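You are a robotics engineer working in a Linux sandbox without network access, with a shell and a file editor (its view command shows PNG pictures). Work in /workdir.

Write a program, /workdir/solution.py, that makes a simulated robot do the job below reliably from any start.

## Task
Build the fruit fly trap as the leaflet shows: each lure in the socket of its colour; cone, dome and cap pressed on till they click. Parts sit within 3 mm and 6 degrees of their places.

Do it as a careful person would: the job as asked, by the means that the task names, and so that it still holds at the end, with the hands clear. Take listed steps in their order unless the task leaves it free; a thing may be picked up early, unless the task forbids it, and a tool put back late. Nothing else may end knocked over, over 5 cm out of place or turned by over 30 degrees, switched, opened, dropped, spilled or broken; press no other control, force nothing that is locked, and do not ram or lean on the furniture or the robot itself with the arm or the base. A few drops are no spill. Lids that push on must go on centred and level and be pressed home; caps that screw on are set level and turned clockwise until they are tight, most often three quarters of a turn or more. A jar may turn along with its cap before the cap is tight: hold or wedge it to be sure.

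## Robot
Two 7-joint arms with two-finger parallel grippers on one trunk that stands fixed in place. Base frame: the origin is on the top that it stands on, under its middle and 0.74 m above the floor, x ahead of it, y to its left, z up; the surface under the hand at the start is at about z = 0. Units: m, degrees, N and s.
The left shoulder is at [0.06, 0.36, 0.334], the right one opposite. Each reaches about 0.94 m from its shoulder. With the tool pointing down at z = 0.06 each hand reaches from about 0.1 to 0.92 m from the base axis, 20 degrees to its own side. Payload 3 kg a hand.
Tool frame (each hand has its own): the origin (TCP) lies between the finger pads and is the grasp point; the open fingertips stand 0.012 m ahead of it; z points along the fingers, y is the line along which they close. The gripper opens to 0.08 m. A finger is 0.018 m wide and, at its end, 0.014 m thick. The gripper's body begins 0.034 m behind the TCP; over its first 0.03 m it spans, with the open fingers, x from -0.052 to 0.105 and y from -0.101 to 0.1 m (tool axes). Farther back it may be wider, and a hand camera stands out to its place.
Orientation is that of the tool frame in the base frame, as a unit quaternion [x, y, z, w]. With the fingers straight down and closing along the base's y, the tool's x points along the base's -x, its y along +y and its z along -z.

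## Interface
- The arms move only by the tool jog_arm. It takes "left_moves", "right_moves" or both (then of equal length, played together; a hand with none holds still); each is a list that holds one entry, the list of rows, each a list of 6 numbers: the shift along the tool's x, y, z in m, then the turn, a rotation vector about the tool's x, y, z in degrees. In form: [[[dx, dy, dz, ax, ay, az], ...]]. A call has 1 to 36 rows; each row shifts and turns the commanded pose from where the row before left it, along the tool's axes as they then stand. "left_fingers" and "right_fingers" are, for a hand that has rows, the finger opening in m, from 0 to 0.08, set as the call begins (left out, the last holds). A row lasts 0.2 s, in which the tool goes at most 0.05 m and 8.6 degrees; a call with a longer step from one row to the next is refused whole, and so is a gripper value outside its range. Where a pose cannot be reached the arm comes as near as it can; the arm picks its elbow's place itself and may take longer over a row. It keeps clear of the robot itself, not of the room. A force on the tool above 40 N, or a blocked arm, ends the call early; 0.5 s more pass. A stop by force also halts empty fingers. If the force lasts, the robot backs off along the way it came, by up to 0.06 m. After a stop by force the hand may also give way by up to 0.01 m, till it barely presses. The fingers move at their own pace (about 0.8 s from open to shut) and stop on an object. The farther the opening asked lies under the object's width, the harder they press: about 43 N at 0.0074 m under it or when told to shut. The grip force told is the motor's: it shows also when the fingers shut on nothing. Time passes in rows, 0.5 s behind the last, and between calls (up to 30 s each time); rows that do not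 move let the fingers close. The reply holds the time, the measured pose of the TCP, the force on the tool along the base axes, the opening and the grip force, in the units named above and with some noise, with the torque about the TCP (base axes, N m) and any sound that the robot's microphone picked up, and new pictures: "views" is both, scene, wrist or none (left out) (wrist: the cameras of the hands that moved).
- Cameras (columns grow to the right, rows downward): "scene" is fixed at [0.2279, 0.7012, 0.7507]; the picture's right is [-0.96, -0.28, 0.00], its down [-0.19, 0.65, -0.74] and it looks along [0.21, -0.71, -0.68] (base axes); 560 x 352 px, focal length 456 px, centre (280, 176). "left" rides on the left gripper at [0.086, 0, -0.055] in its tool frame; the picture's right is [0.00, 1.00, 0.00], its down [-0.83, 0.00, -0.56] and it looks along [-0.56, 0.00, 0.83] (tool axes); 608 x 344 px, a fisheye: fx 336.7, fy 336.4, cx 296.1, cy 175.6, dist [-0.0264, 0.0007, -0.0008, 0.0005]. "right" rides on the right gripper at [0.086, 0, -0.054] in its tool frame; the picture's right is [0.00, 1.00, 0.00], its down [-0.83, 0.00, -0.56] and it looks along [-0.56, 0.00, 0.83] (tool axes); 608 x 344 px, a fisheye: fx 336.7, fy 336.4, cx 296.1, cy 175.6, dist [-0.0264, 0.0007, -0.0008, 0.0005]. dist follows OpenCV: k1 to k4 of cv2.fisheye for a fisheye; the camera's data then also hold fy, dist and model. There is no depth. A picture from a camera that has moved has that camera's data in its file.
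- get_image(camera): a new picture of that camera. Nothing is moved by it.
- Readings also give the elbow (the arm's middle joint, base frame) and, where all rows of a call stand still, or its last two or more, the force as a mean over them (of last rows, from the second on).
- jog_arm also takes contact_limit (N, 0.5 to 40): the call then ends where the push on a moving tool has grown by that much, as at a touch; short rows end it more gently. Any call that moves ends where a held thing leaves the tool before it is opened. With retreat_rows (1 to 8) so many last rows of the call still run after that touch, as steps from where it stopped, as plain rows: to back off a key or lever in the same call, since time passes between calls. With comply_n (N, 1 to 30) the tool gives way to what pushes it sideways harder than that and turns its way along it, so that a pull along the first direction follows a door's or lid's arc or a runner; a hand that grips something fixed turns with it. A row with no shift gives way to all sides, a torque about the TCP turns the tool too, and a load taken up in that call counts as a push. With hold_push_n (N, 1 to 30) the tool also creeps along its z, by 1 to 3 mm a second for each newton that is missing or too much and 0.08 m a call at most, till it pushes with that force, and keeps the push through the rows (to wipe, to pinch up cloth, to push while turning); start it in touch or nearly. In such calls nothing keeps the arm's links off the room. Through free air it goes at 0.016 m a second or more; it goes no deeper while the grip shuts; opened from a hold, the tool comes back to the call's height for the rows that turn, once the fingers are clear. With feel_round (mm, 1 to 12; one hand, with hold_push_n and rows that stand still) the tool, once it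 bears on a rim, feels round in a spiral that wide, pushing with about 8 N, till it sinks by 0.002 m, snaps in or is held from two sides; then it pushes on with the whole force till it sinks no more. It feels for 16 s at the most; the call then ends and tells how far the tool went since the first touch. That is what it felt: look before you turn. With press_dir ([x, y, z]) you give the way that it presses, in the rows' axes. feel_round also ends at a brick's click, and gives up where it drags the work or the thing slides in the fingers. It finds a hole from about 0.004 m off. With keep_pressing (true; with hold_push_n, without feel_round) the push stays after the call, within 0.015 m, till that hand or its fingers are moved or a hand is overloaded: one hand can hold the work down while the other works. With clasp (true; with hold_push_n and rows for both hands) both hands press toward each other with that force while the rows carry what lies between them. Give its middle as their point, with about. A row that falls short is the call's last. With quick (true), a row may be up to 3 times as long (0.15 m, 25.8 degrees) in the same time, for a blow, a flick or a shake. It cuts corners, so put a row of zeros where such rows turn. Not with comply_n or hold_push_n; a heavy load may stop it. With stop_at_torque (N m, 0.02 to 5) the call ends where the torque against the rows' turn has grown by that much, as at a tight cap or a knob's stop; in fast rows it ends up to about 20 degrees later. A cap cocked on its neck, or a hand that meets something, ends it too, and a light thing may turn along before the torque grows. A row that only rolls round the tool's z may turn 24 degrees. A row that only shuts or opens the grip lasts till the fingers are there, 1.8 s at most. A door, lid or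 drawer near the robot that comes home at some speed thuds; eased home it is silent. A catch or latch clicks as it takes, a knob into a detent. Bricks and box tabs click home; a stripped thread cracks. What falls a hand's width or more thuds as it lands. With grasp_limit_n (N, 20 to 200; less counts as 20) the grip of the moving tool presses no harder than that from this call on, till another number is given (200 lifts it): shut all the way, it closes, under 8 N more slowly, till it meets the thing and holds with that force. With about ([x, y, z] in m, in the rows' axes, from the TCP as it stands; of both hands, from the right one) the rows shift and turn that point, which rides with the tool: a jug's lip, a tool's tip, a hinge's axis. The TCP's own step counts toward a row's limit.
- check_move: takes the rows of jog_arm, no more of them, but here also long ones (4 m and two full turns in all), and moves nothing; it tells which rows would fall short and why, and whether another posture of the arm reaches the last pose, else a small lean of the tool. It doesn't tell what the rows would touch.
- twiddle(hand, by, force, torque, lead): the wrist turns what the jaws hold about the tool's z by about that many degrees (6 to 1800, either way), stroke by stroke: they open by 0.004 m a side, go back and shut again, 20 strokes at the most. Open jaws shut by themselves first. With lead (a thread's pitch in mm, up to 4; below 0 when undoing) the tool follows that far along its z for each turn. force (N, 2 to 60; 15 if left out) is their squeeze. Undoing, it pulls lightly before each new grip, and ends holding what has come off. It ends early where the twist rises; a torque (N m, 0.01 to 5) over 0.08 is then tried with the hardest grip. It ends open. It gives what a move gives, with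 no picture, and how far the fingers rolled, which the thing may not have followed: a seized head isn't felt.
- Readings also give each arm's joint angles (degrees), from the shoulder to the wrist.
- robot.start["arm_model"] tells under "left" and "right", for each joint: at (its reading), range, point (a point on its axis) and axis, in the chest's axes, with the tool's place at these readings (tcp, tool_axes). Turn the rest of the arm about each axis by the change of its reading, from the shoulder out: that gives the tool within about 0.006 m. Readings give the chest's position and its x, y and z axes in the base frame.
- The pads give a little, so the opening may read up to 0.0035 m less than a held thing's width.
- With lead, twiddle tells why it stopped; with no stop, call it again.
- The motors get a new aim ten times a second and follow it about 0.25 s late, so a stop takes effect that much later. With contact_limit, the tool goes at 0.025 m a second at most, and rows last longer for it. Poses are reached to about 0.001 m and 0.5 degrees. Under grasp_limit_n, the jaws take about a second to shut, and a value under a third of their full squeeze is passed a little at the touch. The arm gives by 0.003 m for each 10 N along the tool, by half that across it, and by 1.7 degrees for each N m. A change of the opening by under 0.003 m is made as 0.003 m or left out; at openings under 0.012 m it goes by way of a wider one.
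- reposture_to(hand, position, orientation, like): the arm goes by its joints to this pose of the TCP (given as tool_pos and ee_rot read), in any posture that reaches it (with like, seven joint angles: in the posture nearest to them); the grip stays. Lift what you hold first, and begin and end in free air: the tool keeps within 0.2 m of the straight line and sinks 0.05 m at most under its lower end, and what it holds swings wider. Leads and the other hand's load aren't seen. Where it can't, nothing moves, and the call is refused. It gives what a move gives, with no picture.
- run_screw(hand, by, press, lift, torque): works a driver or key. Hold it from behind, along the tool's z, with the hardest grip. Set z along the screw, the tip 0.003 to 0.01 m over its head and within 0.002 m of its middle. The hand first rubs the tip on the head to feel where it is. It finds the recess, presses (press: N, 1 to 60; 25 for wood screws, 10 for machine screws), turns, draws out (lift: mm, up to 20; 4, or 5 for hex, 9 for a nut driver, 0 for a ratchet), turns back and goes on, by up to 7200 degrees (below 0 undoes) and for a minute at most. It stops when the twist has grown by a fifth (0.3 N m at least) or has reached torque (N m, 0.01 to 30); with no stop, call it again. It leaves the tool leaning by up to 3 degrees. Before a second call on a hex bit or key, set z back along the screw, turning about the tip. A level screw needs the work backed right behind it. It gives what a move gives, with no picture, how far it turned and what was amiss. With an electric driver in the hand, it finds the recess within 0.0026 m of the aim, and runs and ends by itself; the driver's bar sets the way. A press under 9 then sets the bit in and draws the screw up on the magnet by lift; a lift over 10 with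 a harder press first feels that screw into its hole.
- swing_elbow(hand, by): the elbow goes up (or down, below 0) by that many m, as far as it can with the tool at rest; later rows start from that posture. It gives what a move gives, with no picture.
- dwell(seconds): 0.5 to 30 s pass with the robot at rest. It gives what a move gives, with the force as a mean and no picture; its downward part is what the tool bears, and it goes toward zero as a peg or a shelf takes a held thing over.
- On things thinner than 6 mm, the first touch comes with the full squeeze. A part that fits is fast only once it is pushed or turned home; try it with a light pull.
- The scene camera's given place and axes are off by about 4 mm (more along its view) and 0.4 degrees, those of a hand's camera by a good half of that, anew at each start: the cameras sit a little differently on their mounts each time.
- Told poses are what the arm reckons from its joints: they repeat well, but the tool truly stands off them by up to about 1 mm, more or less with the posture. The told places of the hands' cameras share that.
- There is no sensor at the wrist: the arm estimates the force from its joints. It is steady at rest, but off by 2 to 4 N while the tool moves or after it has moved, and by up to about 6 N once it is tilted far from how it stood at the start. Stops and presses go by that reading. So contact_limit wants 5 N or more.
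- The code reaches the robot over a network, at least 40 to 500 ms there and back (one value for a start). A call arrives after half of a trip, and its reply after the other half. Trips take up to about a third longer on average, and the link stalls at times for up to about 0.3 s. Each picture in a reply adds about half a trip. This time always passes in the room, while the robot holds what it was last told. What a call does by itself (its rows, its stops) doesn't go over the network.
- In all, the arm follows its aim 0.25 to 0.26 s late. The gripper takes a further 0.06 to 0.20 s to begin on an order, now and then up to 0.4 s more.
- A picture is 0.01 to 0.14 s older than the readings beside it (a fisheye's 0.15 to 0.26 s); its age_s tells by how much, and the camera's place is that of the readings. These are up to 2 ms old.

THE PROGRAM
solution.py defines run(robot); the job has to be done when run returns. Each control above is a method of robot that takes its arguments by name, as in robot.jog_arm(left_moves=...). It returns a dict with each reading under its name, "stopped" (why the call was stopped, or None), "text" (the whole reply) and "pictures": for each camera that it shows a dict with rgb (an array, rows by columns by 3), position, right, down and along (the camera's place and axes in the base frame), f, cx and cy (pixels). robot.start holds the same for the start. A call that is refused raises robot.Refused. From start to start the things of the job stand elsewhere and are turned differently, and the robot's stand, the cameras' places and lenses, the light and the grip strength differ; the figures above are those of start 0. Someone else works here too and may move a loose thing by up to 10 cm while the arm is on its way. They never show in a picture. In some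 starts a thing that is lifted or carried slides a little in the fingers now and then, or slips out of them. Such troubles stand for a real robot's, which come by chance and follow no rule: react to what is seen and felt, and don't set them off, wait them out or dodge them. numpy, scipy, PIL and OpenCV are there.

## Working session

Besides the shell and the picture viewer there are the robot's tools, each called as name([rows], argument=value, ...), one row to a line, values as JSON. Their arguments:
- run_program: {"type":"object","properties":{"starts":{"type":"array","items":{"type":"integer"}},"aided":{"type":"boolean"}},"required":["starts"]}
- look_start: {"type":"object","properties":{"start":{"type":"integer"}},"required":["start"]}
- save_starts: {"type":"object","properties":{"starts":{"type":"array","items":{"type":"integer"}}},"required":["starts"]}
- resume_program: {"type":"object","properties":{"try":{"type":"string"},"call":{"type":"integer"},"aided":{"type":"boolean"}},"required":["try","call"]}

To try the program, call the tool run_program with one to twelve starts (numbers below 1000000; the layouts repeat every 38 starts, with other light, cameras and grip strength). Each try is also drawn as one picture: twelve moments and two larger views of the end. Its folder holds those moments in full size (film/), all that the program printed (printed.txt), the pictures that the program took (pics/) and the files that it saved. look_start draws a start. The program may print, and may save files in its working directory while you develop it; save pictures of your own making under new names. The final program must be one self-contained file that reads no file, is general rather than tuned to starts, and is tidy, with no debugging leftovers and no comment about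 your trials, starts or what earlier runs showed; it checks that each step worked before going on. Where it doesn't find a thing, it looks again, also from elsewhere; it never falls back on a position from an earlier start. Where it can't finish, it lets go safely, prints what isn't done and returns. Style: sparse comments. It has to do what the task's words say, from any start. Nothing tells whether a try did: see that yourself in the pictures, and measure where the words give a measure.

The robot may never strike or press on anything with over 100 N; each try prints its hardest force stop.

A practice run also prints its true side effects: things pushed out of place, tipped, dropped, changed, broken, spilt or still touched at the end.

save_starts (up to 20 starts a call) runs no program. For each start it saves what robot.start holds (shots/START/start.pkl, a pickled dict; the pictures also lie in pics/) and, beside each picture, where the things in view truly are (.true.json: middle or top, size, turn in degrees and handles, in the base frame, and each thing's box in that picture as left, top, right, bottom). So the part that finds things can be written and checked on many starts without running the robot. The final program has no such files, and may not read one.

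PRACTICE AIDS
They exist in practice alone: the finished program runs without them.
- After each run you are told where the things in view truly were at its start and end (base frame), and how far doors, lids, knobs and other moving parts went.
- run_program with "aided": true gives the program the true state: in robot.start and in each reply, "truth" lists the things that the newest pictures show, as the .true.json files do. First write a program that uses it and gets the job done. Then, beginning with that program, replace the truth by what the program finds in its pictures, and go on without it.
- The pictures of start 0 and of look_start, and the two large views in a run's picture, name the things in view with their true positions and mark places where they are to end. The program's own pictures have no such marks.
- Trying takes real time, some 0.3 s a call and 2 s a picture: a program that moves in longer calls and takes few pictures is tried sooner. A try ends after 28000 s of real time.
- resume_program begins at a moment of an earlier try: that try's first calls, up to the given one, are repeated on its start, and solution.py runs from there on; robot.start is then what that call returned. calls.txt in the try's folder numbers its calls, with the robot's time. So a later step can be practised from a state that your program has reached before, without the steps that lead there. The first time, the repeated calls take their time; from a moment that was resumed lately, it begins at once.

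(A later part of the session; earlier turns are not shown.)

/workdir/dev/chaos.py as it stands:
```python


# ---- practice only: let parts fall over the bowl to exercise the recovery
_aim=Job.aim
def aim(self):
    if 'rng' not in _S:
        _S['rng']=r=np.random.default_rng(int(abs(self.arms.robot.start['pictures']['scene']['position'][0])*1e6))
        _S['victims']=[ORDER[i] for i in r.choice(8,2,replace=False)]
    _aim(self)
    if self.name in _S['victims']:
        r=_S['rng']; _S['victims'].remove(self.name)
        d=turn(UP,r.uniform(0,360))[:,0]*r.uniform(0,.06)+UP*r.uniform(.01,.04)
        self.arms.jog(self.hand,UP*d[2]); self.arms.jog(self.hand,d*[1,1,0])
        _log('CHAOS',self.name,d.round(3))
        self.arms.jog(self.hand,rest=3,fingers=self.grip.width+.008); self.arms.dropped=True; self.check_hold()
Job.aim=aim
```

View /tmp/m1.png

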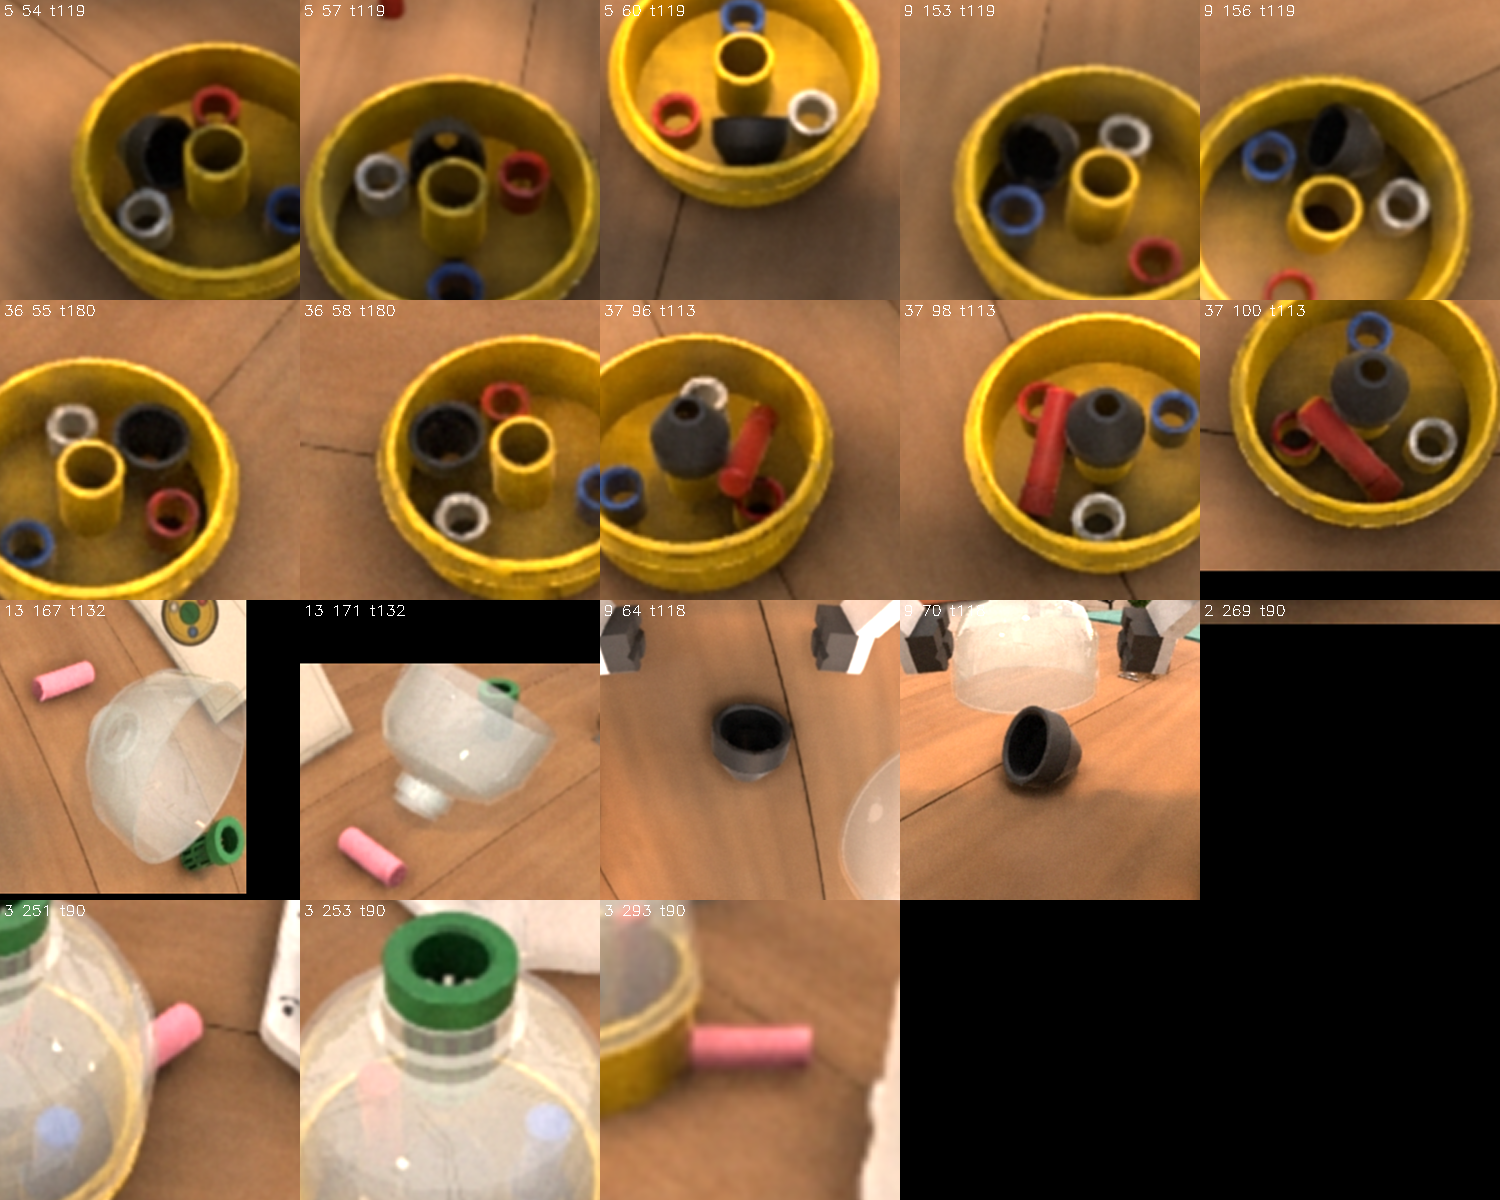

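```bash
cd /workdir && cat mk.sh && ./mk.sh final && wc -l src/* solution.py && cat src/a_head.py src/b_arm.py
```

```text
#!/bin/bash
cd /workdir
if [ "$1" = final ]; then cat src/*.py > solution.py; elif [ "$1" = chaos ]; then cat src/*.py dev/hook.py dev/chaos.py > solution.py; else cat src/*.py dev/hook.py > solution.py; fi
python -c "import ast;ast.parse(open('solution.py').read())"
    47 src/a_head.py
   120 src/b_arm.py
   196 src/c_world.py
    96 src/d_plan.py
   184 src/d_tgrasp.py
   147 src/e_view.py
   311 src/f_fit.py
    79 src/g_arms.py
   110 src/h_bench.py
   359 src/i_job.py
  1649 solution.py
  3298 total
"""Builds the fruit fly trap: cone, three lures, dome, wick cage, wick, cap."""
from contextlib import suppress
from dataclasses import dataclass, field, replace

import cv2
import numpy as np
from scipy.linalg import block_diag
from scipy.ndimage import gaussian_filter, gaussian_filter1d
from scipy.sparse.csgraph import dijkstra
from scipy.spatial.transform import Rotation

HANDS = ("left", "right")
UP = np.array([0.0, 0.0, 1.0])
TOOL_DOWN = np.diag([-1.0, 1.0, -1.0])


def norm(v):
    return np.sqrt((np.asarray(v) ** 2).sum(-1))


def unit(v):
    return v / np.maximum(norm(v), 1e-12)[..., None]


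def dot(a, b):
    return (a * b).sum(-1)


def turn(axis, degrees):
    return Rotation.from_rotvec(np.multiply.outer(np.radians(degrees), axis)).as_matrix()


def hand_down(yaw=0.0, pitch=0.0):
    return turn(UP, yaw) @ TOOL_DOWN @ turn([0, 1, 0], pitch)


def frame_about(axis):
    """A rotation whose z is the axis and whose y is level."""
    side = np.cross(UP, axis)
    side = unit(side) if norm(side) > 1e-6 else np.array([0.0, 1.0, 0.0])
    return np.column_stack([np.cross(side, axis), side, axis])


def angle_between(a, b):
    return np.degrees(np.arccos(np.clip(dot(a, b), -1, 1)))


# ---------------------------------------------------------------- arms

# The chain is the right arm's; the left arm is its mirror image.
UPPER_ARM, FOREARM, ELBOW_SET, WRIST_SET, TOOL_LENGTH = 0.316, 0.384, 0.0825, 0.088, 0.207
SHOULDER = np.array([0.06, -0.36, 0.334])
CHAIN = [(0, 0, 0), (0, 0, -1), (0, UPPER_ARM, 1), (ELBOW_SET, 0, 1),
         (-ELBOW_SET, FOREARM, -1), (0, 0, 1), (WRIST_SET, TOOL_LENGTH, 1)]
MIRROR = {"left": np.array([1.0, -1.0, 1.0]), "right": np.ones(3)}
READING_SIGN = np.array([1, 1, 1, -1, 1, -1, 1])
READING_ZERO = np.array([0, 0, 0, 0, 0, 180, 180])
Q_LOW = np.radians([-164, -99, -164, -174, -164, 1, -29])
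Q_HIGH = np.radians([164, 99, 164, -6, 164, 213, 299])
PARKED = np.radians([-25, -30, 0, -105, 0, 80, 155])

# Spheres (x, y, z, radius) that fill each link, in the link's frame.
LINK_SPHERES = [
    [(0, -.075, 0, .058), (0, -.03, 0, .058), (0, -.025, -.065, .056), (0, 0, -.12, .058), (0, 0, -.17, .058)],
    [(0, 0, .03, .058), (0, 0, .075, .058), (0, -.065, .025, .056), (0, -.12, 0, .058), (0, -.17, 0, .058)],
    [(0, 0, -.1, .058), (.025, .015, -.06, .055), (.08, .06, 0, .053), (.08, .02, 0, .053)],
    [(0, 0, .02, .053), (0, 0, .06, .053), (-.055, .05, .02, .055), (-.0825, .1, 0, .058)],
    [(0, 0, -.23, .058), (0, .025, -.19, .052), (0, .06, -.145, .038), (0, .08, -.105, .034),
     (0, .087, -.06, .04), (0, .08, 0, .05), (0, .04, 0, .05)],
    [(0, 0, -.005, .05), (.045, 0, 0, .05), (.088, .035, 0, .05), (.088, -.015, 0, .046)],
    [(0, 0, -.135, .048), (-.02, -.066, -.128, .025), (.02, -.066, -.128, .025), (0, 0, -.1, .038)],
]
LINK_OF = np.concatenate([[i] * len(spheres) for i, spheres in enumerate(LINK_SPHERES)])
LINK_BALLS = np.concatenate(LINK_SPHERES)
HAND_BODY = np.array(
    [(x, y, -.043, .009) for x in (-.012, .012) for y in np.linspace(-.093, .093, 17)]
    + [(0, y, z, .023) for z in (-.062, -.092) for y in np.linspace(-.082, .082, 7)]
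    + [(-.042, y, z, .013) for y in (-.02, 0, .02) for z in (-.054, -.07)]
    + [(.092, y, -.065, .02) for y in (-.009, .009)] + [(.065, 0, -.078, .012), (.043, 0, -.087, .012)])


def finger_spheres(opening):
    half = ([(x, y, z, .005) for x in (-.004, .004) for y in (.005, .01) for z in (.007, -.001)]
            + [(0, .014, -.012, .009), (0, .018, -.024, .01)])
    return np.array([(x, side * (y + opening / 2), z, r) for side in (-1, 1) for x, y, z, r in half])


def carried(spheres, p, R):
    """Centres (n, m, 3) of spheres that ride on the frames p, R."""
    return p[:, None] + spheres[:, :3] @ R.transpose(0, 2, 1)


def link_frames(hand, q):
    q = np.atleast_2d(q)
    x, y, z = (np.tile(e, (len(q), 1)) for e in np.eye(3))
    p, places, axes = SHOULDER, [], []
    for i, (a, d, twist) in enumerate(CHAIN):
        if twist:
            y, z = twist * z, -twist * y
        p = p + a * x + d * z
        c, s = np.cos(q[:, i:i + 1]), np.sin(q[:, i:i + 1])
        x, y = c * x + s * y, c * y - s * x
        places.append(p)
        axes.append(np.stack([x, y, z], -1))
    return np.stack(places, 1) * MIRROR[hand], np.stack(axes, 1) * MIRROR[hand][:, None]


def tool_pose(hand, q):
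    places, axes = link_frames(hand, q)
    return places[:, -1], axes[:, -1] * MIRROR[hand]


def link_centres(hand, q):
    places, axes = link_frames(hand, q)
    return places[:, LINK_OF] + (axes[:, LINK_OF] @ LINK_BALLS[:, :3, None])[..., 0]


def robot_spheres(hand, q, opening):
    """Centres and radii of one whole arm."""
    tool = np.vstack([HAND_BODY, finger_spheres(opening)])
    centres = np.vstack([link_centres(hand, q)[0], carried(tool, *tool_pose(hand, q))[0]])
    return centres, np.r_[LINK_BALLS[:, 3], tool[:, 3]]


def inverse_kinematics(hand, p, R, q7):
    """Postures (n, 4 k, 7) for n poses and k angles of the last joint; NaN where there is none."""
    m = MIRROR[hand]
    p, R = (p * m)[:, None], (R * m * m[:, None])[:, None]
    q7 = np.broadcast_to(q7, (len(p), np.shape(q7)[-1]))
    x6 = R[..., 0] * np.cos(q7)[..., None] - R[..., 1] * np.sin(q7)[..., None]
    y6 = -R[..., 2]
    span = p + TOOL_LENGTH * y6 - WRIST_SET * x6 - SHOULDER
    upper, fore = np.hypot(UPPER_ARM, ELBOW_SET), np.hypot(FOREARM, ELBOW_SET)
    found = []
    with np.errstate(invalid="ignore"):
        q4 = (np.arccos((upper ** 2 + fore ** 2 - dot(span, span)) / (2 * upper * fore))
              + np.arctan2(UPPER_ARM, ELBOW_SET) + np.arctan2(FOREARM, ELBOW_SET) - 2 * np.pi)
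        c4, s4 = np.cos(q4)[..., None], np.sin(q4)[..., None]
        along = FOREARM - ELBOW_SET * s4 + UPPER_ARM * c4
        across = ELBOW_SET * (c4 - 1) + UPPER_ARM * s4
        a, b = dot(span, x6), dot(span, y6)
        for wrist in (1, -1):
            q6 = (np.arctan2(a, b) + wrist * np.arccos(along[..., 0] / np.hypot(a, b)) + 1) % (2 * np.pi) - 1
            c6, s6 = np.cos(q6)[..., None], np.sin(q6)[..., None]
            z5, x5 = x6 * s6 + y6 * c6, x6 * c6 - y6 * s6
            x4 = unit((span - along * z5) * np.sign(across))
            q5 = np.arctan2(-dot(x5, np.cross(x4, z5)), dot(x5, x4))
            x3, z3 = x4 * c4 - z5 * s4, x4 * s4 + z5 * c4
            for shoulder in (1, -1):
                q1 = np.arctan2(shoulder * z3[..., 1], shoulder * z3[..., 0])
                q2 = shoulder * np.arccos(z3[..., 2])
                z2 = np.stack([-np.sin(q1), np.cos(q1), 0 * q1], -1)
                q3 = np.arctan2(dot(x3, z2), dot(x3, np.cross(z2, z3)))
                found.append(np.stack([q1, q2, q3, q4, q5, q6, q7], -1))
    return np.concatenate(found, 1)


def posture_cost(q):
    """Low for an upright arm that is far from its joint limits; infinite outside them."""
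    room = np.degrees(np.minimum(q - Q_LOW, Q_HIGH - q))
    tight = np.maximum(0, 1 - room / [25, 20, 25, 12, 25, 20, 25]) ** 2
    stretched = np.maximum(0, np.degrees(q[..., 3]) + 45) / 15
    twisted = 0.25 * q[..., 2] ** 2 + 0.3 * q[..., 4] ** 2 + 0.1 * q[..., 0] ** 2
    cost = 4 * tight.sum(-1) + stretched ** 2 + twisted + np.maximum(0, np.abs(q[..., 1]) - 1.2) * 2
    return np.where((room > 2.5).all(-1), cost, np.inf)
```

```bash
cd /workdir && cat src/c_world.py src/d_plan.py
```

```text
# ---------------------------------------------------------------- parts and obstacles

BOWL, CONE, DOME, CAGE, WICK, CAP = "bowl", "cone", "dome", "cage", "wick", "cap"
TRAP = "trap"  # the bowl with the dome on
RIM = "rim"  # what shows of the bowl through the held dome
RED, WHITE, BLUE = "red lure", "white lure", "blue lure"
LURES = (RED, WHITE, BLUE)
SOCKET_ANGLE = {RED: 90, WHITE: 210, BLUE: 330}
SOCKET_CIRCLE = 0.040

COLOUR = {BOWL: "yellow", CONE: "black", DOME: "pale", CAGE: "green", WICK: "pink", CAP: "green",
          RED: "red", WHITE: "pale", BLUE: "blue", TRAP: "other"}

# Each part's outline (radius, height), from the rim of its underside to the rim of its top.
OUTLINE = {name: np.array(outline) / 1000 for name, outline in {
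    BOWL: [(61.8, 0), (68, 39.2), (67.7, 40.2), (62, 40.5), (62, 48)],
    CONE: [(18.7, 0), (18.9, 9.4), (8.9, 30)],
    DOME: [(65.1, 0), (64.9, 48), (59, 59), (54.4, 67), (38, 78.5), (23.5, 85), (23.5, 100), (19.5, 100.3), (19.5, 108)],
    CAGE: [(13.6, 0), (14, 41.4), (19.2, 41.7), (19.2, 52.5), (17.9, 54)],
    WICK: [(8.7, 0), (10.1, 2.5), (10.1, 57.5), (8.9, 60)],
    CAP: [(24.3, 0), (24.4, 34.1), (22.2, 36.7)],
    **{lure: [(6.9, 0), (7.9, 1.5), (7.9, 50.5), (8.7, 50.7), (8.7, 62.5), (7.7, 64)] for lure in LURES},
}.items()}
OUTLINE[RIM] = OUTLINE[BOWL]
OUTLINE[TRAP] = np.vstack([OUTLINE[BOWL][:3], OUTLINE[DOME] + [0, .0404]])

# The leans of its axis, in degrees, at which a part can rest on the table.
LEANS = {BOWL: [0], TRAP: [0], CONE: [0, 120, 180], DOME: [0, 91, 180], CAGE: [0, 84, 180], WICK: [0, 90],
         CAP: [0, 90, 131, 142], **{lure: [0, 89] for lure in LURES}}

# Each part as stacked rings (inner radius, outer radius, bottom, top).
BULK = {
    BOWL: [(.058, .068, 0, .048), (0, .052, 0, .025), (0, .015, 0, .045)],
    CONE: [(0, .019, 0, .014), (0, .017, 0, .022), (0, .013, 0, .030)],
    DOME: [(0, .067, 0, .058), (0, .061, 0, .068), (0, .055, 0, .075), (0, .045, 0, .081),
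           (0, .033, 0, .086), (0, .0245, 0, .108)],
    CAGE: [(0, .019, .040, .054), (0, .015, 0, .054)],
    WICK: [(0, .010, 0, .060)],
    CAP: [(0, .0245, 0, .037), (0, .013, 0, .057)],
    **{lure: [(0, .0085, 0, .064)] for lure in LURES},
}
BULK[TRAP] = [(0, .068, 0, .041)] + [(0, radius, .04, top + .04) for _, radius, _, top in BULK[DOME]]


# How high each part's foot is in the finished trap, where it can first touch, and where it clears the rest.
SEAT, MOUTH, OVER = ({name: heights[i] for name, heights in {
    CONE: (.034, .045, .08), DOME: (.04, .048, .095), CAGE: (.106, .148, .178), WICK: (.11, .16, .19),
    CAP: (.14, .17, .2), **{lure: (.004, .025, .088) for lure in LURES}}.items()} for i in range(3))


@dataclass
class Pose:
    """Where a round part is: the middle of its underside, its axis and, for the bowl, its turn."""
    foot: np.ndarray
    axis: np.ndarray = field(default_factory=UP.copy)
    yaw: float = 0.0
    propped: bool = False  # it rests on something other than the table

    def at(self, height):
        return self.foot + height * self.axis

    def into_base(self, p, R):
        return replace(self, foot=p + R @ self.foot, axis=R @ self.axis)

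    def into_tool(self, p, R):
        return replace(self, foot=R.T @ (self.foot - p), axis=R.T @ self.axis)


def resting(name, spot, lean=0.0, heading=0.0):
    """The part at rest on the table with its middle over the spot."""
    axis = turn(UP, heading) @ turn([0, 1, 0], lean) @ UP
    radius, height = np.vstack([OUTLINE[name], [(.003, BULK[name][-1][3])] * (name == CAP) or OUTLINE[name]]).T
    foot = np.array([*spot[:2], 0]) - axis * OUTLINE[name][-1, 1] / 2
    foot[2] = (radius * np.hypot(*axis[:2]) - height * axis[2]).max()
    return Pose(foot, axis)


def middle(name, pose):
    return pose.at(OUTLINE[name][-1, 1] / 2)


def flipped(name, pose):
    return replace(pose, foot=pose.at(OUTLINE[name][-1, 1]), axis=-pose.axis)


def lean_of(pose):
    return angle_between(pose.axis, UP)


def socket(bowl, lure):
    return bowl.foot + turn(UP, bowl.yaw + SOCKET_ANGLE[lure]) @ [SOCKET_CIRCLE, 0, 0]


def raised(pose, height):
    return replace(pose, foot=pose.foot + height * UP)


def seat_of(name, bowl):
    return Pose((socket(bowl, name) if name in LURES else bowl.foot) + SEAT[name] * UP)


def load_spheres(name, pose):
    """Spheres that wrap a held part."""
    if name == DOME:
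        ring = np.linspace(0, 2 * np.pi, 16, endpoint=False)
        balls = [(.052 * np.cos(a), .052 * np.sin(a), z, .017) for a in ring for z in (.014, .045)]
        balls.append((0, 0, .045, .045))
    else:
        radius, height = np.max(BULK[name], 0)[[1, 3]]
        balls = [(0, 0, z, radius * 1.1) for z in np.linspace(.7 * radius, height - radius, 6)]
    balls = np.array(balls)
    return np.column_stack([pose.foot + balls[:, :3] @ frame_about(pose.axis).T, balls[:, 3]])


def box(centre, half, R=np.eye(3)):
    return np.array(centre, float), np.array(half, float), R


# The robot's own feet and the camera post between them.
POST = Pose(np.array([-.01, 0, .1]), unit(np.array([-.155, 0, .71])))
FIXED_RINGS = [(Pose(np.zeros(3)), [(0, .052, 0, .09)]), (POST, [(0, .022, 0, .95)])] + [
    (Pose(SHOULDER * MIRROR[hand] * [1, 1, 0]), [(0, .091, 0, .17)]) for hand in HANDS]
FIXED_BOXES = [box([-.018, 0, .098], [.095, .032, .02]), box([-.12, 0, .9], [.07, .1, .07])] + [
    box(np.array(centre) * MIRROR[hand], half) for hand in HANDS
    for centre, half in (([-.005, -.36, .012], [.095, .095, .014]), ([-.01, -.36, .04], [.075, .07, .045]))]
ROOM_FRONT, ROOM_SIDE, ROOM_LOW = 0.86, 0.88, 0.42
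OVER_TABLE = np.array([0, 0, .04, .04, .03, .018, .008])  # how far each link keeps from the table


def ring_distance(X, pose, rings):
    d = X - pose.foot
    z = d @ pose.axis
    r = np.sqrt(np.maximum(dot(d, d) - z * z, 0))
    return np.min([np.hypot(np.maximum(np.maximum(r - outer, inner - r), 0),
                            np.maximum(np.maximum(z - top, bottom - z), 0)) for inner, outer, bottom, top in rings], 0)


class Obstacles:
    """Distances to all that one arm has to keep clear of."""

    def __init__(self, parts, boxes, other_arm, shunned=()):
        self.rings = [(pose, BULK[name], 0.0) for name, pose in parts.items()] + [(*r, .008) for r in FIXED_RINGS]
        self.boxes = [(*b, 0.0) for b in boxes] + [(*b, .008) for b in FIXED_BOXES]
        self.other_arm = other_arm
        self.shunned = shunned  # tool poses that have not worked

    def distance(self, X, radii):
        """Least gap of each row of spheres (n, m, 3), the table left out."""
        gap = np.minimum(ROOM_FRONT - X[..., 0], np.maximum(ROOM_SIDE - np.abs(X[..., 1]), X[..., 2] - ROOM_LOW))
        low, high = X.min((0, 1)) - .13, X.max((0, 1)) + .13
        for pose, rings, pad in self.rings:
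            _, outer, _, top = np.max(rings, 0)
            ends = np.array([pose.foot, pose.at(top)])
            if (ends.min(0) - outer < high).all() and (ends.max(0) + outer > low).all():
                gap = np.minimum(gap, ring_distance(X, pose, rings) - pad)
        for centre, half, R, pad in self.boxes:
            reach = np.abs(R) @ half
            if (centre - reach < high).all() and (centre + reach > low).all():
                gap = np.minimum(gap, norm(np.maximum(np.abs((X - centre) @ R) - half, 0)) - pad)
        centres, sizes = self.other_arm
        near = ((centres + sizes[:, None] > low) & (centres - sizes[:, None] < high)).all(1)
        if near.any():
            gap = np.minimum(gap, (pair_distances(X, centres[near]) - sizes[near]).min(-1) - .015)
        return (gap - radii).min(-1)

    def hand_gap(self, p, R, opening, load=None):
        """Clearance of the hand, and of what it holds, at the poses p, R."""
        fingers = finger_spheres(opening)
        spheres = np.vstack([HAND_BODY, fingers] + ([] if load is None else [load]))
        X = carried(spheres, p, R)
        height = X[..., 2] - spheres[:, 3]
        height[:, :len(HAND_BODY)] -= .004
        height[:, len(HAND_BODY):] += .012  # fingertips and load work right down to the table
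        return np.minimum(self.distance(X, spheres[:, 3]), height.min(1))

    def arm_gap(self, hand, q, load=None):
        """Clearance of the links from the room and of the arm from itself."""
        X, radii = link_centres(hand, q), LINK_BALLS[:, 3]
        moving, root, far = LINK_OF >= 2, LINK_OF <= 1, LINK_OF >= 4
        gap = self.distance(X[:, moving], radii[moving]) - .008
        gap = np.minimum(gap, (X[..., 2] - radii - OVER_TABLE[LINK_OF])[:, moving].min(1))
        tool = np.vstack([HAND_BODY[::2], finger_spheres(.06)[::5]] + ([] if load is None else [load]))
        T = carried(tool, *tool_pose(hand, q))
        pairs = [(X[:, far], radii[far], root, .004), (T, tool[:, 3], LINK_OF <= 2, .008),
                 (T, tool[:, 3], (LINK_OF == 3) | (LINK_OF == 4), 0.0)]
        for centres, sizes, others, pad in pairs:
            apart = pair_distances(centres, X[:, others]) - sizes[:, None] - radii[others]
            gap = np.minimum(gap, apart.min((1, 2)) - pad)
        return gap


def pair_distances(A, B):
    squares = dot(A, A)[..., None] + dot(B, B)[..., None, :] - 2 * A @ np.swapaxes(B, -1, -2)
    return np.sqrt(np.maximum(squares, 0))


# ---------------------------------------------------------------- planning

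LAST_JOINT = np.linspace(Q_LOW[6], Q_HIGH[6], 66)


def gap_cost(gap, least, easy):
    return np.where(gap > least, 5 * np.maximum(0, (easy - gap) / (easy - least)) ** 2, np.inf)


def best_postures(hand, obstacles, p, R, near=None, pull=0.1, load=None, tries=5):
    """The best free posture for each pose, and its cost."""
    n = len(p)
    close = near is not None and pull >= 1
    q7 = near[:, 6:] + np.radians(np.linspace(-30, 30, 25)) if close else LAST_JOINT
    Q = inverse_kinematics(hand, p, R, q7)
    cost = posture_cost(Q)
    if near is not None:
        cost = cost + pull * np.nan_to_num(((Q - near[:, None]) ** 2).sum(-1))
    order = np.argsort(cost, 1)[:, (np.arange(tries) ** 1.6).astype(int)]
    Q, cost = np.take_along_axis(Q, order[..., None], 1), np.take_along_axis(cost, order, 1)
    valid = np.isfinite(cost)
    if valid.any():
        cost[valid] += gap_cost(obstacles.arm_gap(hand, Q[valid], load), .003, .03)
    best = cost.argmin(1)
    return np.nan_to_num(Q[np.arange(n), best]), cost[np.arange(n), best]


def posture_along(hand, obstacles, p, R, shifts, near=None, load=None):
    """Postures at the poses p and, one from the other, at the poses shifted from them; the worst cost."""
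    q, cost = best_postures(hand, obstacles, p, R, near, load=load)
    chain = [q]
    for shift in shifts:
        q, step = best_postures(hand, obstacles, p + shift, R, chain[-1], 2.0, load)
        cost = np.maximum(cost, step)
        chain.append(q)
    return chain, cost


def find_route(hand, obstacles, start, goal, opening, load, rng, barred=()):
    """Joint waypoints from start to goal, by a lazily checked roadmap; None if there is no way."""
    def gaps(q):
        p, R = tool_pose(hand, q)
        return np.minimum(obstacles.hand_gap(p, R, opening, load), obstacles.arm_gap(hand, q, load) + .012)

    ends = np.array([start, goal])
    end_p, end_R = tool_pose(hand, ends)
    end_gap = gaps(ends) - .004

    def free(q):
        p, R = tool_pose(hand, q)
        away = norm(p[:, None] - end_p) + .15 * norm((R[:, None] - end_R).reshape(len(q), 2, 9))
        return gaps(q) > np.minimum(.03, (end_gap + .12 * away).min(1))

    def passable(a, b):
        if any(np.abs(a - u).max() + np.abs(b - v).max() < .15 for u, v in barred):
            return False
        share = np.linspace(0, 1, 3 + int(np.abs(b - a).sum() / .06))[:, None]
        q = a + (b - a) * share
        p = tool_pose(hand, q)[0]
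        stray = norm(p - p[0] - (p[-1] - p[0]) * share).max()
        return stray < .14 and p[:, 2].min() > min(p[0, 2], p[-1, 2]) - .03 and free(q).all()

    if passable(start, goal):
        return [goal]
    nodes = [start, goal]
    for rise in (.04, .08, .14, .22):
        q, cost = best_postures(hand, obstacles, end_p + rise * UP, end_R, ends, 1.0, load)
        nodes += list(q[np.isfinite(cost)])
    seeds = np.array(nodes + [PARKED])
    for spread in (.12, .3, .5):
        a, b = seeds[rng.integers(len(seeds), size=(2, 110))]
        q = a + (b - a) * rng.random((110, 1)) + rng.normal(0, spread, (110, 7))
        q = q[np.isfinite(posture_cost(q))]
        nodes += list(q[free(q)])
        N = np.array(nodes)
        p = tool_pose(hand, N)[0]
        length = (norm((N[:, None] - N) * [1, 1, .7, .8, .5, .5, .25]) + 3 * norm(p[:, None] - p) + .25
                  + .6 * (p[:, None, 2] + p[:, 2]))
        checked = set()
        for _ in range(250):
            total, before = dijkstra(length, indices=0, return_predecessors=True)
            if not np.isfinite(total[1]):
                break
            path = [1]
            while path[0]:
                path.insert(0, before[path[0]])
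            for edge in zip(path, path[1:]):
                if edge not in checked and not passable(N[edge[0]], N[edge[1]]):
                    length[edge] = length[edge[::-1]] = np.inf
                    break
                checked.add(edge)
            else:
                return list(N[path[1:]])
    return None
```

```bash
cd /workdir && cat src/d_tgrasp.py src/e_view.py
```

```text
# ---------------------------------------------------------------- choosing grasps

# Where on its axis a part is held: as a rule, and when it stands on its head.
HOLD = {CONE: (.0135, .004), DOME: (.099, .094), CAGE: (.048, .008), WICK: (.053, .008), CAP: (.027, .015),
        **{lure: (.055, .008) for lure in LURES}}
# Other places by which a part may be drawn out of a tight spot.
WAIST = {CAGE: (.024, .008), WICK: (.03, .008), CAP: (.008,), **{lure: (.034, .02, .006) for lure in LURES}}
# The leans at which a part may be let go on the table, with what each costs.
SET_DOWN = {name: [(0, 0)] + [(lean, 30 + lean / 9) for lean in LEANS[name][1:]] for name in HOLD}
SET_DOWN[CAP] += [(12, 5), (24, 10), (36, 14)]  # squat parts right themselves
SET_DOWN[CONE] += [(12, 5), (24, 10), (36, 14), (44, 18)]
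FREE_AREA = (.24, .61, -.38, .39)
SPINS = np.arange(0, 360, 15.0)
PITCHES = np.arange(-168, 181, 12.0)
HOVER, LIFT, STEEPEST = 0.07, 0.06, 74
PICK_MARGIN, RELEASE_MARGIN = 0.022, 0.012  # how much wider than the part the fingers open
EASY, RELAY = 7.0, 7.0


@dataclass
class Grip:
    held: Pose  # in the tool's frame
    width: float

    def tool_at(self, pose, spin):
        R = frame_about(pose.axis) @ turn(UP, spin) @ frame_about(self.held.axis).T
        return pose.foot - R @ self.held.foot, R

    def tool_near(self, pose, R):
        """The tool pose that puts the part at the pose with the least turn from R."""
        axis = R @ self.held.axis
        R = turn(unit(np.cross(axis, pose.axis)), angle_between(axis, pose.axis)) @ R
        return pose.foot - R @ self.held.foot, R


@dataclass
class Reach:
    """A way for a hand to take a part from a pose, or to leave it there."""
    cost: float = np.inf
    hand: str = None
    grip: Grip = None
    opening: float = None
    pose: Pose = None
    R: np.ndarray = None
    behind: np.ndarray = None  # the posture drawn back along the fingers
    above: np.ndarray = None  # the posture straight above


def cheapest(ways):
    return min(ways, key=lambda way: way.cost, default=Reach())


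def tip_depth(tilt):
    return .012 * np.cos(np.radians(tilt)) + .009 * np.abs(np.sin(np.radians(tilt)))


def grips(name, pose, pitches, place=None):
    """Grips across the part, with the fingers at these angles to its axis."""
    lean, found = lean_of(pose), []
    place = place or HOLD[name][int(lean > 135)]
    width = 2 * np.interp(place + np.linspace(-.009, .006, 6), *OUTLINE[name].T[::-1]).max()
    for pitch in pitches:
        tilt = abs(lean - abs(pitch))
        height = place + tip_depth(min(abs(pitch), STEEPEST)) - .012
        axis = hand_down(0, pitch).T @ UP
        aside = max(0, tip_depth(tilt) + .0012 - pose.at(height)[2]) if 45 < lean < 135 else 0
        held = Pose(aside * unit(UP - axis * axis[2]) - height * axis, axis)
        body = ring_distance(HAND_BODY[:, :3], held, BULK[name]) - HAND_BODY[:, 3]
        if tilt < STEEPEST and body.min() > .002:
            found.append(Grip(held, width))
    return found


def spare_grips(name, pose):
    """All grips that serve to shift a part: anywhere along it, or by its two ends."""
    found = [grip for place in (None, *WAIST.get(name, ())) for grip in grips(name, pose, PITCHES, place)]
    length = BULK[name][-1][3]
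    if name != DOME:
        found += [Grip(Pose(np.array([aside, -length / 2, ahead]), np.array([0, 1.0, 0])), length)
                  for ahead in (0, .006, .0095) for aside in (0, -.006, .006)]
    return found


def reaches(hand, obstacles, choices, poses, rise, margin, tilt_scale=45, near=None):
    """For each grip, the best way to have the part at one of the poses."""
    options = [(i, pose, p, R) for i, grip in enumerate(choices) for pose in poses
               for p, R in zip(*grip.tool_at(pose, SPINS if len(poses) == 1 else np.array([0, 180])))
               if angle_between(R[:, 2], -UP) < STEEPEST + 1]
    best = [Reach()] * len(choices)
    if not options:
        return best
    index, _, p, R = (np.array(column) for column in zip(*options))
    opening = np.minimum(.08, [choices[i].width + margin for i in index])
    lowest = p[:, 2] - np.abs(R[:, 2]) @ [.009, .01, .012] - np.abs(R[:, 2, 1]) * opening / 2
    cost = np.where(lowest > (0 if len(poses) == 1 else -.005), (angle_between(R[..., 2], -UP) / tilt_scale) ** 2, np.inf)
    failures = sum((norm(p - bad_p) < .03) & (norm((R - bad_R).reshape(-1, 9)) < .6) for bad_p, bad_R in obstacles.shunned)
    cost += np.where(failures > 1, np.inf, 8 * failures)
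    for width in set(opening):
        rows = np.flatnonzero((opening == width) & np.isfinite(cost))
        if len(rows):
            back = -R[rows, :, 2]
            gaps = [obstacles.hand_gap(p[rows] + shift, R[rows], width)
                    for shift in (0, .02 * back, .045 * back, HOVER * back, .03 * UP, rise * UP)]
            cost[rows] += gap_cost(np.min(gaps, 0), .002, .014)
    rows = np.flatnonzero(np.isfinite(cost))
    if len(rows):
        near = None if near is None else np.tile(near, (len(rows), 1))
        chain, strain = posture_along(hand, obstacles, p[rows], R[rows], [-HOVER * R[rows, :, 2], rise * UP], near)
        for row, total, behind, above in zip(rows, cost[rows] + strain, *chain[1:]):
            i, pose = options[row][:2]
            if total < best[i].cost:
                best[i] = Reach(total, hand, choices[i], opening[row], pose, R[row], behind, above)
    return best


def takes(obstacles, choices, pose, margin=PICK_MARGIN):
    return [take for hand in HANDS for take in reaches(hand, obstacles[hand], choices, [pose], LIFT, margin) if take.hand]


def table_poses(name, spot, lean):
    return [resting(name, spot, lean, heading) for heading in (SPINS if lean % 180 else [0])]


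def free_spots(obstacles, name, taken=()):
    """Places on the table where the part can be left, with what each costs."""
    points = grid(FREE_AREA, .02, .02)
    room = obstacles.distance(points.reshape(-1, 1, 3), 0).reshape(points.shape[:2]) - OUTLINE[name][:, 0].max()
    merit = np.minimum(room, .14) - .1 * np.abs(points[..., 0] - .38) - .03 * np.abs(points[..., 1]) + .03
    for spot in taken:
        merit[norm((points - spot)[..., :2]) < .07] *= .1
    spots = peaks(points, merit * (room > .03), .09, 0, 9)
    return [(spot, 100 * (merit.max() - merit[(points == spot).all(-1)][0])) for spot in spots]


def plan_move(name, pose, seat, rise, obstacles):
    """How to take the part, and where on the table to leave it first if it cannot go straight to its seat."""
    def best_pair(starts, poses, *limits):
        pairs = []
        for hand in HANDS:
            own = [take for take in starts if take.hand == hand]
            pairs += zip(own, reaches(hand, obstacles[hand], [take.grip for take in own], poses, *limits))
        return min(((a.cost + b.cost, a, b) for a, b in pairs), key=lambda move: move[0], default=(np.inf, None, None))

    ends = [pose, flipped(name, pose)] if name == WICK and lean_of(pose) > 45 else [pose]
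    for pitches, enough in (([0], EASY / 2), (PITCHES, EASY)):
        starts = [take for end in ends for take in takes(obstacles, grips(name, end, pitches), end)]
        seeing = [take for take in starts if take.grip.held.axis[0] > -.45]  # tipped further, the camera misses the seat
        total, take, _ = best_pair(seeing, [seat], rise, RELEASE_MARGIN, 14)
        if total < enough:
            return total, take, None
    best = total, take, None
    for spot, _ in free_spots(obstacles[HANDS[0]], name) if starts else []:
        upright = resting(name, spot)
        onward = best_pair(takes(obstacles, grips(name, upright, [0, -12, 12]), upright), [seat], rise, RELEASE_MARGIN, 14)[0]
        onward += RELAY + 3 * norm(spot - pose.foot)
        for lean, penalty in SET_DOWN[name]:
            if onward + penalty < best[0] and (lean == 0 or lean < lean_of(pose) - 45):
                total, take, leave = best_pair(starts, table_poses(name, spot, lean), LIFT, RELEASE_MARGIN)
                best = min(best, (total + onward + penalty, take, leave), key=lambda move: move[0])
    return best


def plan_leave(name, grip, hand, obstacles, taken, near=None):
    """Where and how the hand can leave the part, away from the places taken."""
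    best, spots = Reach(), free_spots(obstacles, name, taken)
    for lean, penalty in sorted(SET_DOWN[name], key=lambda option: option[1]):
        for spot, crowding in spots:
            if penalty + crowding < best.cost:
                way, = reaches(hand, obstacles, [grip], table_poses(name, spot, lean), LIFT, PICK_MARGIN, near=near)
                best = cheapest([best, replace(way, cost=way.cost + penalty + crowding)])
    return best


def plan_shift(name, pose, obstacles):
    """Any grasp that gets the part away from where it is to a free spot."""
    choices = spare_grips(name, pose)
    ways = [replace(take, cost=take.cost + doubt + 500 * abs(take.grip.held.foot[0]) * abs(take.grip.held.axis[1]))
            for margin, doubt in ((PICK_MARGIN, 0), (RELEASE_MARGIN, 4)) for take in takes(obstacles, choices, pose, margin)]
    return next((take for take in sorted(ways, key=lambda way: way.cost)[:6]
                 if plan_leave(name, take.grip, take.hand, obstacles[take.hand], [pose.foot]).hand), Reach())


# ---------------------------------------------------------------- pictures

WOOD = np.array([130.0, 90.0, 60.0])
# Red and blue (as shares, less the green share) and log brightness against the table: mean, spread.
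SHADES = {
    "wood": ((.137, -.102, -.1), (.024, .022, .6)),
    "yellow": ((.16, -.31, -.2), (.05, .06, .7)),
    "black": ((.04, -.025, -1.0), (.025, .025, .4)),
    "pale": ((.046, -.038, .4), (.026, .024, .4)),
    "green": ((-.18, -.2, -.5), (.07, .06, .8)),
    "pink": ((.22, .015, 0), (.035, .03, .6)),
    "red": ((.48, -.058, -.5), (.09, .035, .6)),
    "blue": ((-.07, .18, -.45), (.04, .06, .6)),
}
MAP_STEPS = 2048
NEUTRAL = ("black", "pale", "other")
IN_SHADOW = {"black": "dark", "red": "reddish"}  # wider colours, for following a contour
CIRCLE = np.array([(np.cos(a), np.sin(a), 0) for a in np.linspace(0, 2 * np.pi, 16, endpoint=False)])
CORNERS = np.array([(x, y, z) for x in (-1, 0, 1) for y in np.linspace(-1, 1, 5) for z in (-1, 0, 1)])


def shades(rgb):
    total = rgb.sum(-1) + 12
    return np.stack([(rgb[..., 0] - rgb[..., 1]) / total, (rgb[..., 2] - rgb[..., 1]) / total,
                     np.log(total / (WOOD.sum() + 12))], -1)


def balanced(rgb):
    """The picture scaled so that the table has its standard colour."""
    pixels = rgb[::4, ::4].reshape(-1, 3)
    tint = shades(pixels)[:, :2]
    centre = np.array(SHADES["wood"][0][:2])
    for reach in (.06, .04, .025, .025):
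        wood = norm(tint - centre) < reach
        if wood.mean() < .02:
            return rgb
        centre = np.median(tint[wood], 0)
    return rgb * (WOOD / np.median(pixels[wood], 0)).astype(np.float32)


def colour_maps(rgb):
    """How much each pixel is of each colour, and the channels in which the bowl's rings stand out."""
    shade = shades(rgb).astype(np.float32)
    likeness = {colour: (1 + (((shade - np.float32(mean)) / np.float32(spread)) ** 2).sum(-1) / 6) ** -4.5
                for colour, (mean, spread) in SHADES.items()}
    total = sum(likeness.values()) + 3e-4
    maps = {colour: like / total for colour, like in likeness.items()}
    red, green, blue = cv2.split(rgb)
    return {**maps, "other": 1 - maps["wood"], "light": shade[..., 2], "tone": np.log(rgb + 40),
            "dark": np.maximum(np.clip(-1.5 - 2 * shade[..., 2], 0, 1), maps["black"]),
            "reddish": maps["red"] + maps["pink"],
            RIM: (green - .42 * red - .58 * blue) / 6,
            BOWL: (green - blue) / 40, RED: (red - green) / 55, BLUE: (blue - red) / 45, WHITE: blue / 80}


def box_points(centre, half, R):
    return centre + (CORNERS * half) @ R.T


def part_points(name, pose):
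    """Convex clouds that together wrap a part."""
    ring = CIRCLE @ frame_about(pose.axis).T
    return [np.vstack([pose.at(bottom) + outer * ring, pose.at(top) + outer * ring])
            for _, outer, bottom, top in BULK[name]]


def finger_points(p, R, opening):
    tip = [(x, y, z) for x in (-.0095, .0095) for y in (-.0005, .016) for z in (.0125, -.007)]
    stem = [(x, y, z) for x in (-.011, .011) for y, z in ((.008, -.006), (.016, -.002), (.029, -.024), (.008, -.04),
                                                          (.029, -.04))]
    return [p + ((np.array(cloud) + [0, opening / 2, 0]) * [1, side, 1]) @ R.T
            for cloud in (tip, stem) for side in (-1, 1)]


def sample(image, uv, order):
    places = uv.reshape(-1, uv.shape[-2], 2).astype(np.float32)
    return cv2.remap(image, places, None, order, borderMode=cv2.BORDER_REPLICATE).reshape(uv.shape[:-1] + image.shape[2:])


class View:
    """One picture from a hand's camera, sorted into colours."""

    def __init__(self, picture, mount, spheres, fingers):
        axes = np.column_stack([picture[key] for key in ("right", "down", "along")])
        self.told = np.array(picture["position"]), Rotation.from_matrix(axes).as_matrix()
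        self.mount = mount
        self.remount()
        self.focal, self.centre = np.array([picture["f"], picture["fy"]]), np.array([picture["cx"], picture["cy"]])
        self.lens = np.r_[picture["dist"][::-1], 1]
        rgb = balanced(cv2.GaussianBlur(picture["rgb"].astype(np.float32), (0, 0), .7))
        self.size = np.array(rgb.shape[1::-1])
        self.maps = {key: (np.clip(image, -15, 15) * MAP_STEPS).astype(np.int16) for key, image in colour_maps(rgb).items()}
        self.depth = np.full(rgb.shape[:2], 9, np.float32)
        self.draw(fingers)
        self.depth[self.depth < 8] = 0
        centres, radii = spheres
        across = [CIRCLE @ frame_about(ray).T for ray in unit(centres - self.p)]
        self.draw([c + (r + .008) * ring for c, r, ring in zip(centres, radii, across)]
                  + [box_points(centre, half + .006, R) for centre, half, R in FIXED_BOXES])
        self.robot_depth = self.depth.copy()

    def remount(self):
        p, R = self.told
        self.p, self.R = p + R @ self.mount[:3], R @ Rotation.from_rotvec(self.mount[3:]).as_matrix()

    def project(self, X):
        c = (X - self.p) @ self.R
        side = np.maximum(np.hypot(c[..., 0], c[..., 1]), 1e-9)
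        angle = np.minimum(np.arctan2(side, c[..., 2]), 1.6)
        radius = angle * np.polyval(self.lens, angle ** 2)
        return c[..., :2] * (radius / side)[..., None] * self.focal + self.centre

    def draw(self, clouds):
        for cloud in clouds:
            if ((cloud - self.p) @ self.R[:, 2]).min() < .01:
                continue
            hull = cv2.convexHull(self.project(cloud).round().astype(np.int32))
            layer = cv2.fillConvexPoly(np.full_like(self.depth, 9), hull, float(norm(cloud.mean(0) - self.p)))
            np.minimum(self.depth, layer, out=self.depth)

    def shade(self, clouds):
        """Marks what these things, and the robot, hide."""
        self.remount()
        self.depth = self.robot_depth.copy()
        self.draw(clouds)

    def read(self, key, uv):
        return sample(self.maps[key], uv, cv2.INTER_LINEAR) / MAP_STEPS

    def find(self, X, colour):
        """Pixels of the points X, and whether the picture can tell their colour."""
        uv = self.project(X)
        distance = norm(X - self.p)
        clear = sample(self.depth, uv, cv2.INTER_NEAREST) > (8 if colour in NEUTRAL else distance - .01)
        return uv, clear & (distance < .8) & ((uv > 1) & (uv < self.size - 2)).all(-1)


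def vote(views, colour, X):
    """Mean of a map at the points X over the views that show them."""
    total, count = np.zeros(X.shape[:-1]), 0.3
    for view in views:
        uv, clear = view.find(X, colour)
        total += clear * view.read(colour, uv)
        count = count + clear
    return total / count
```

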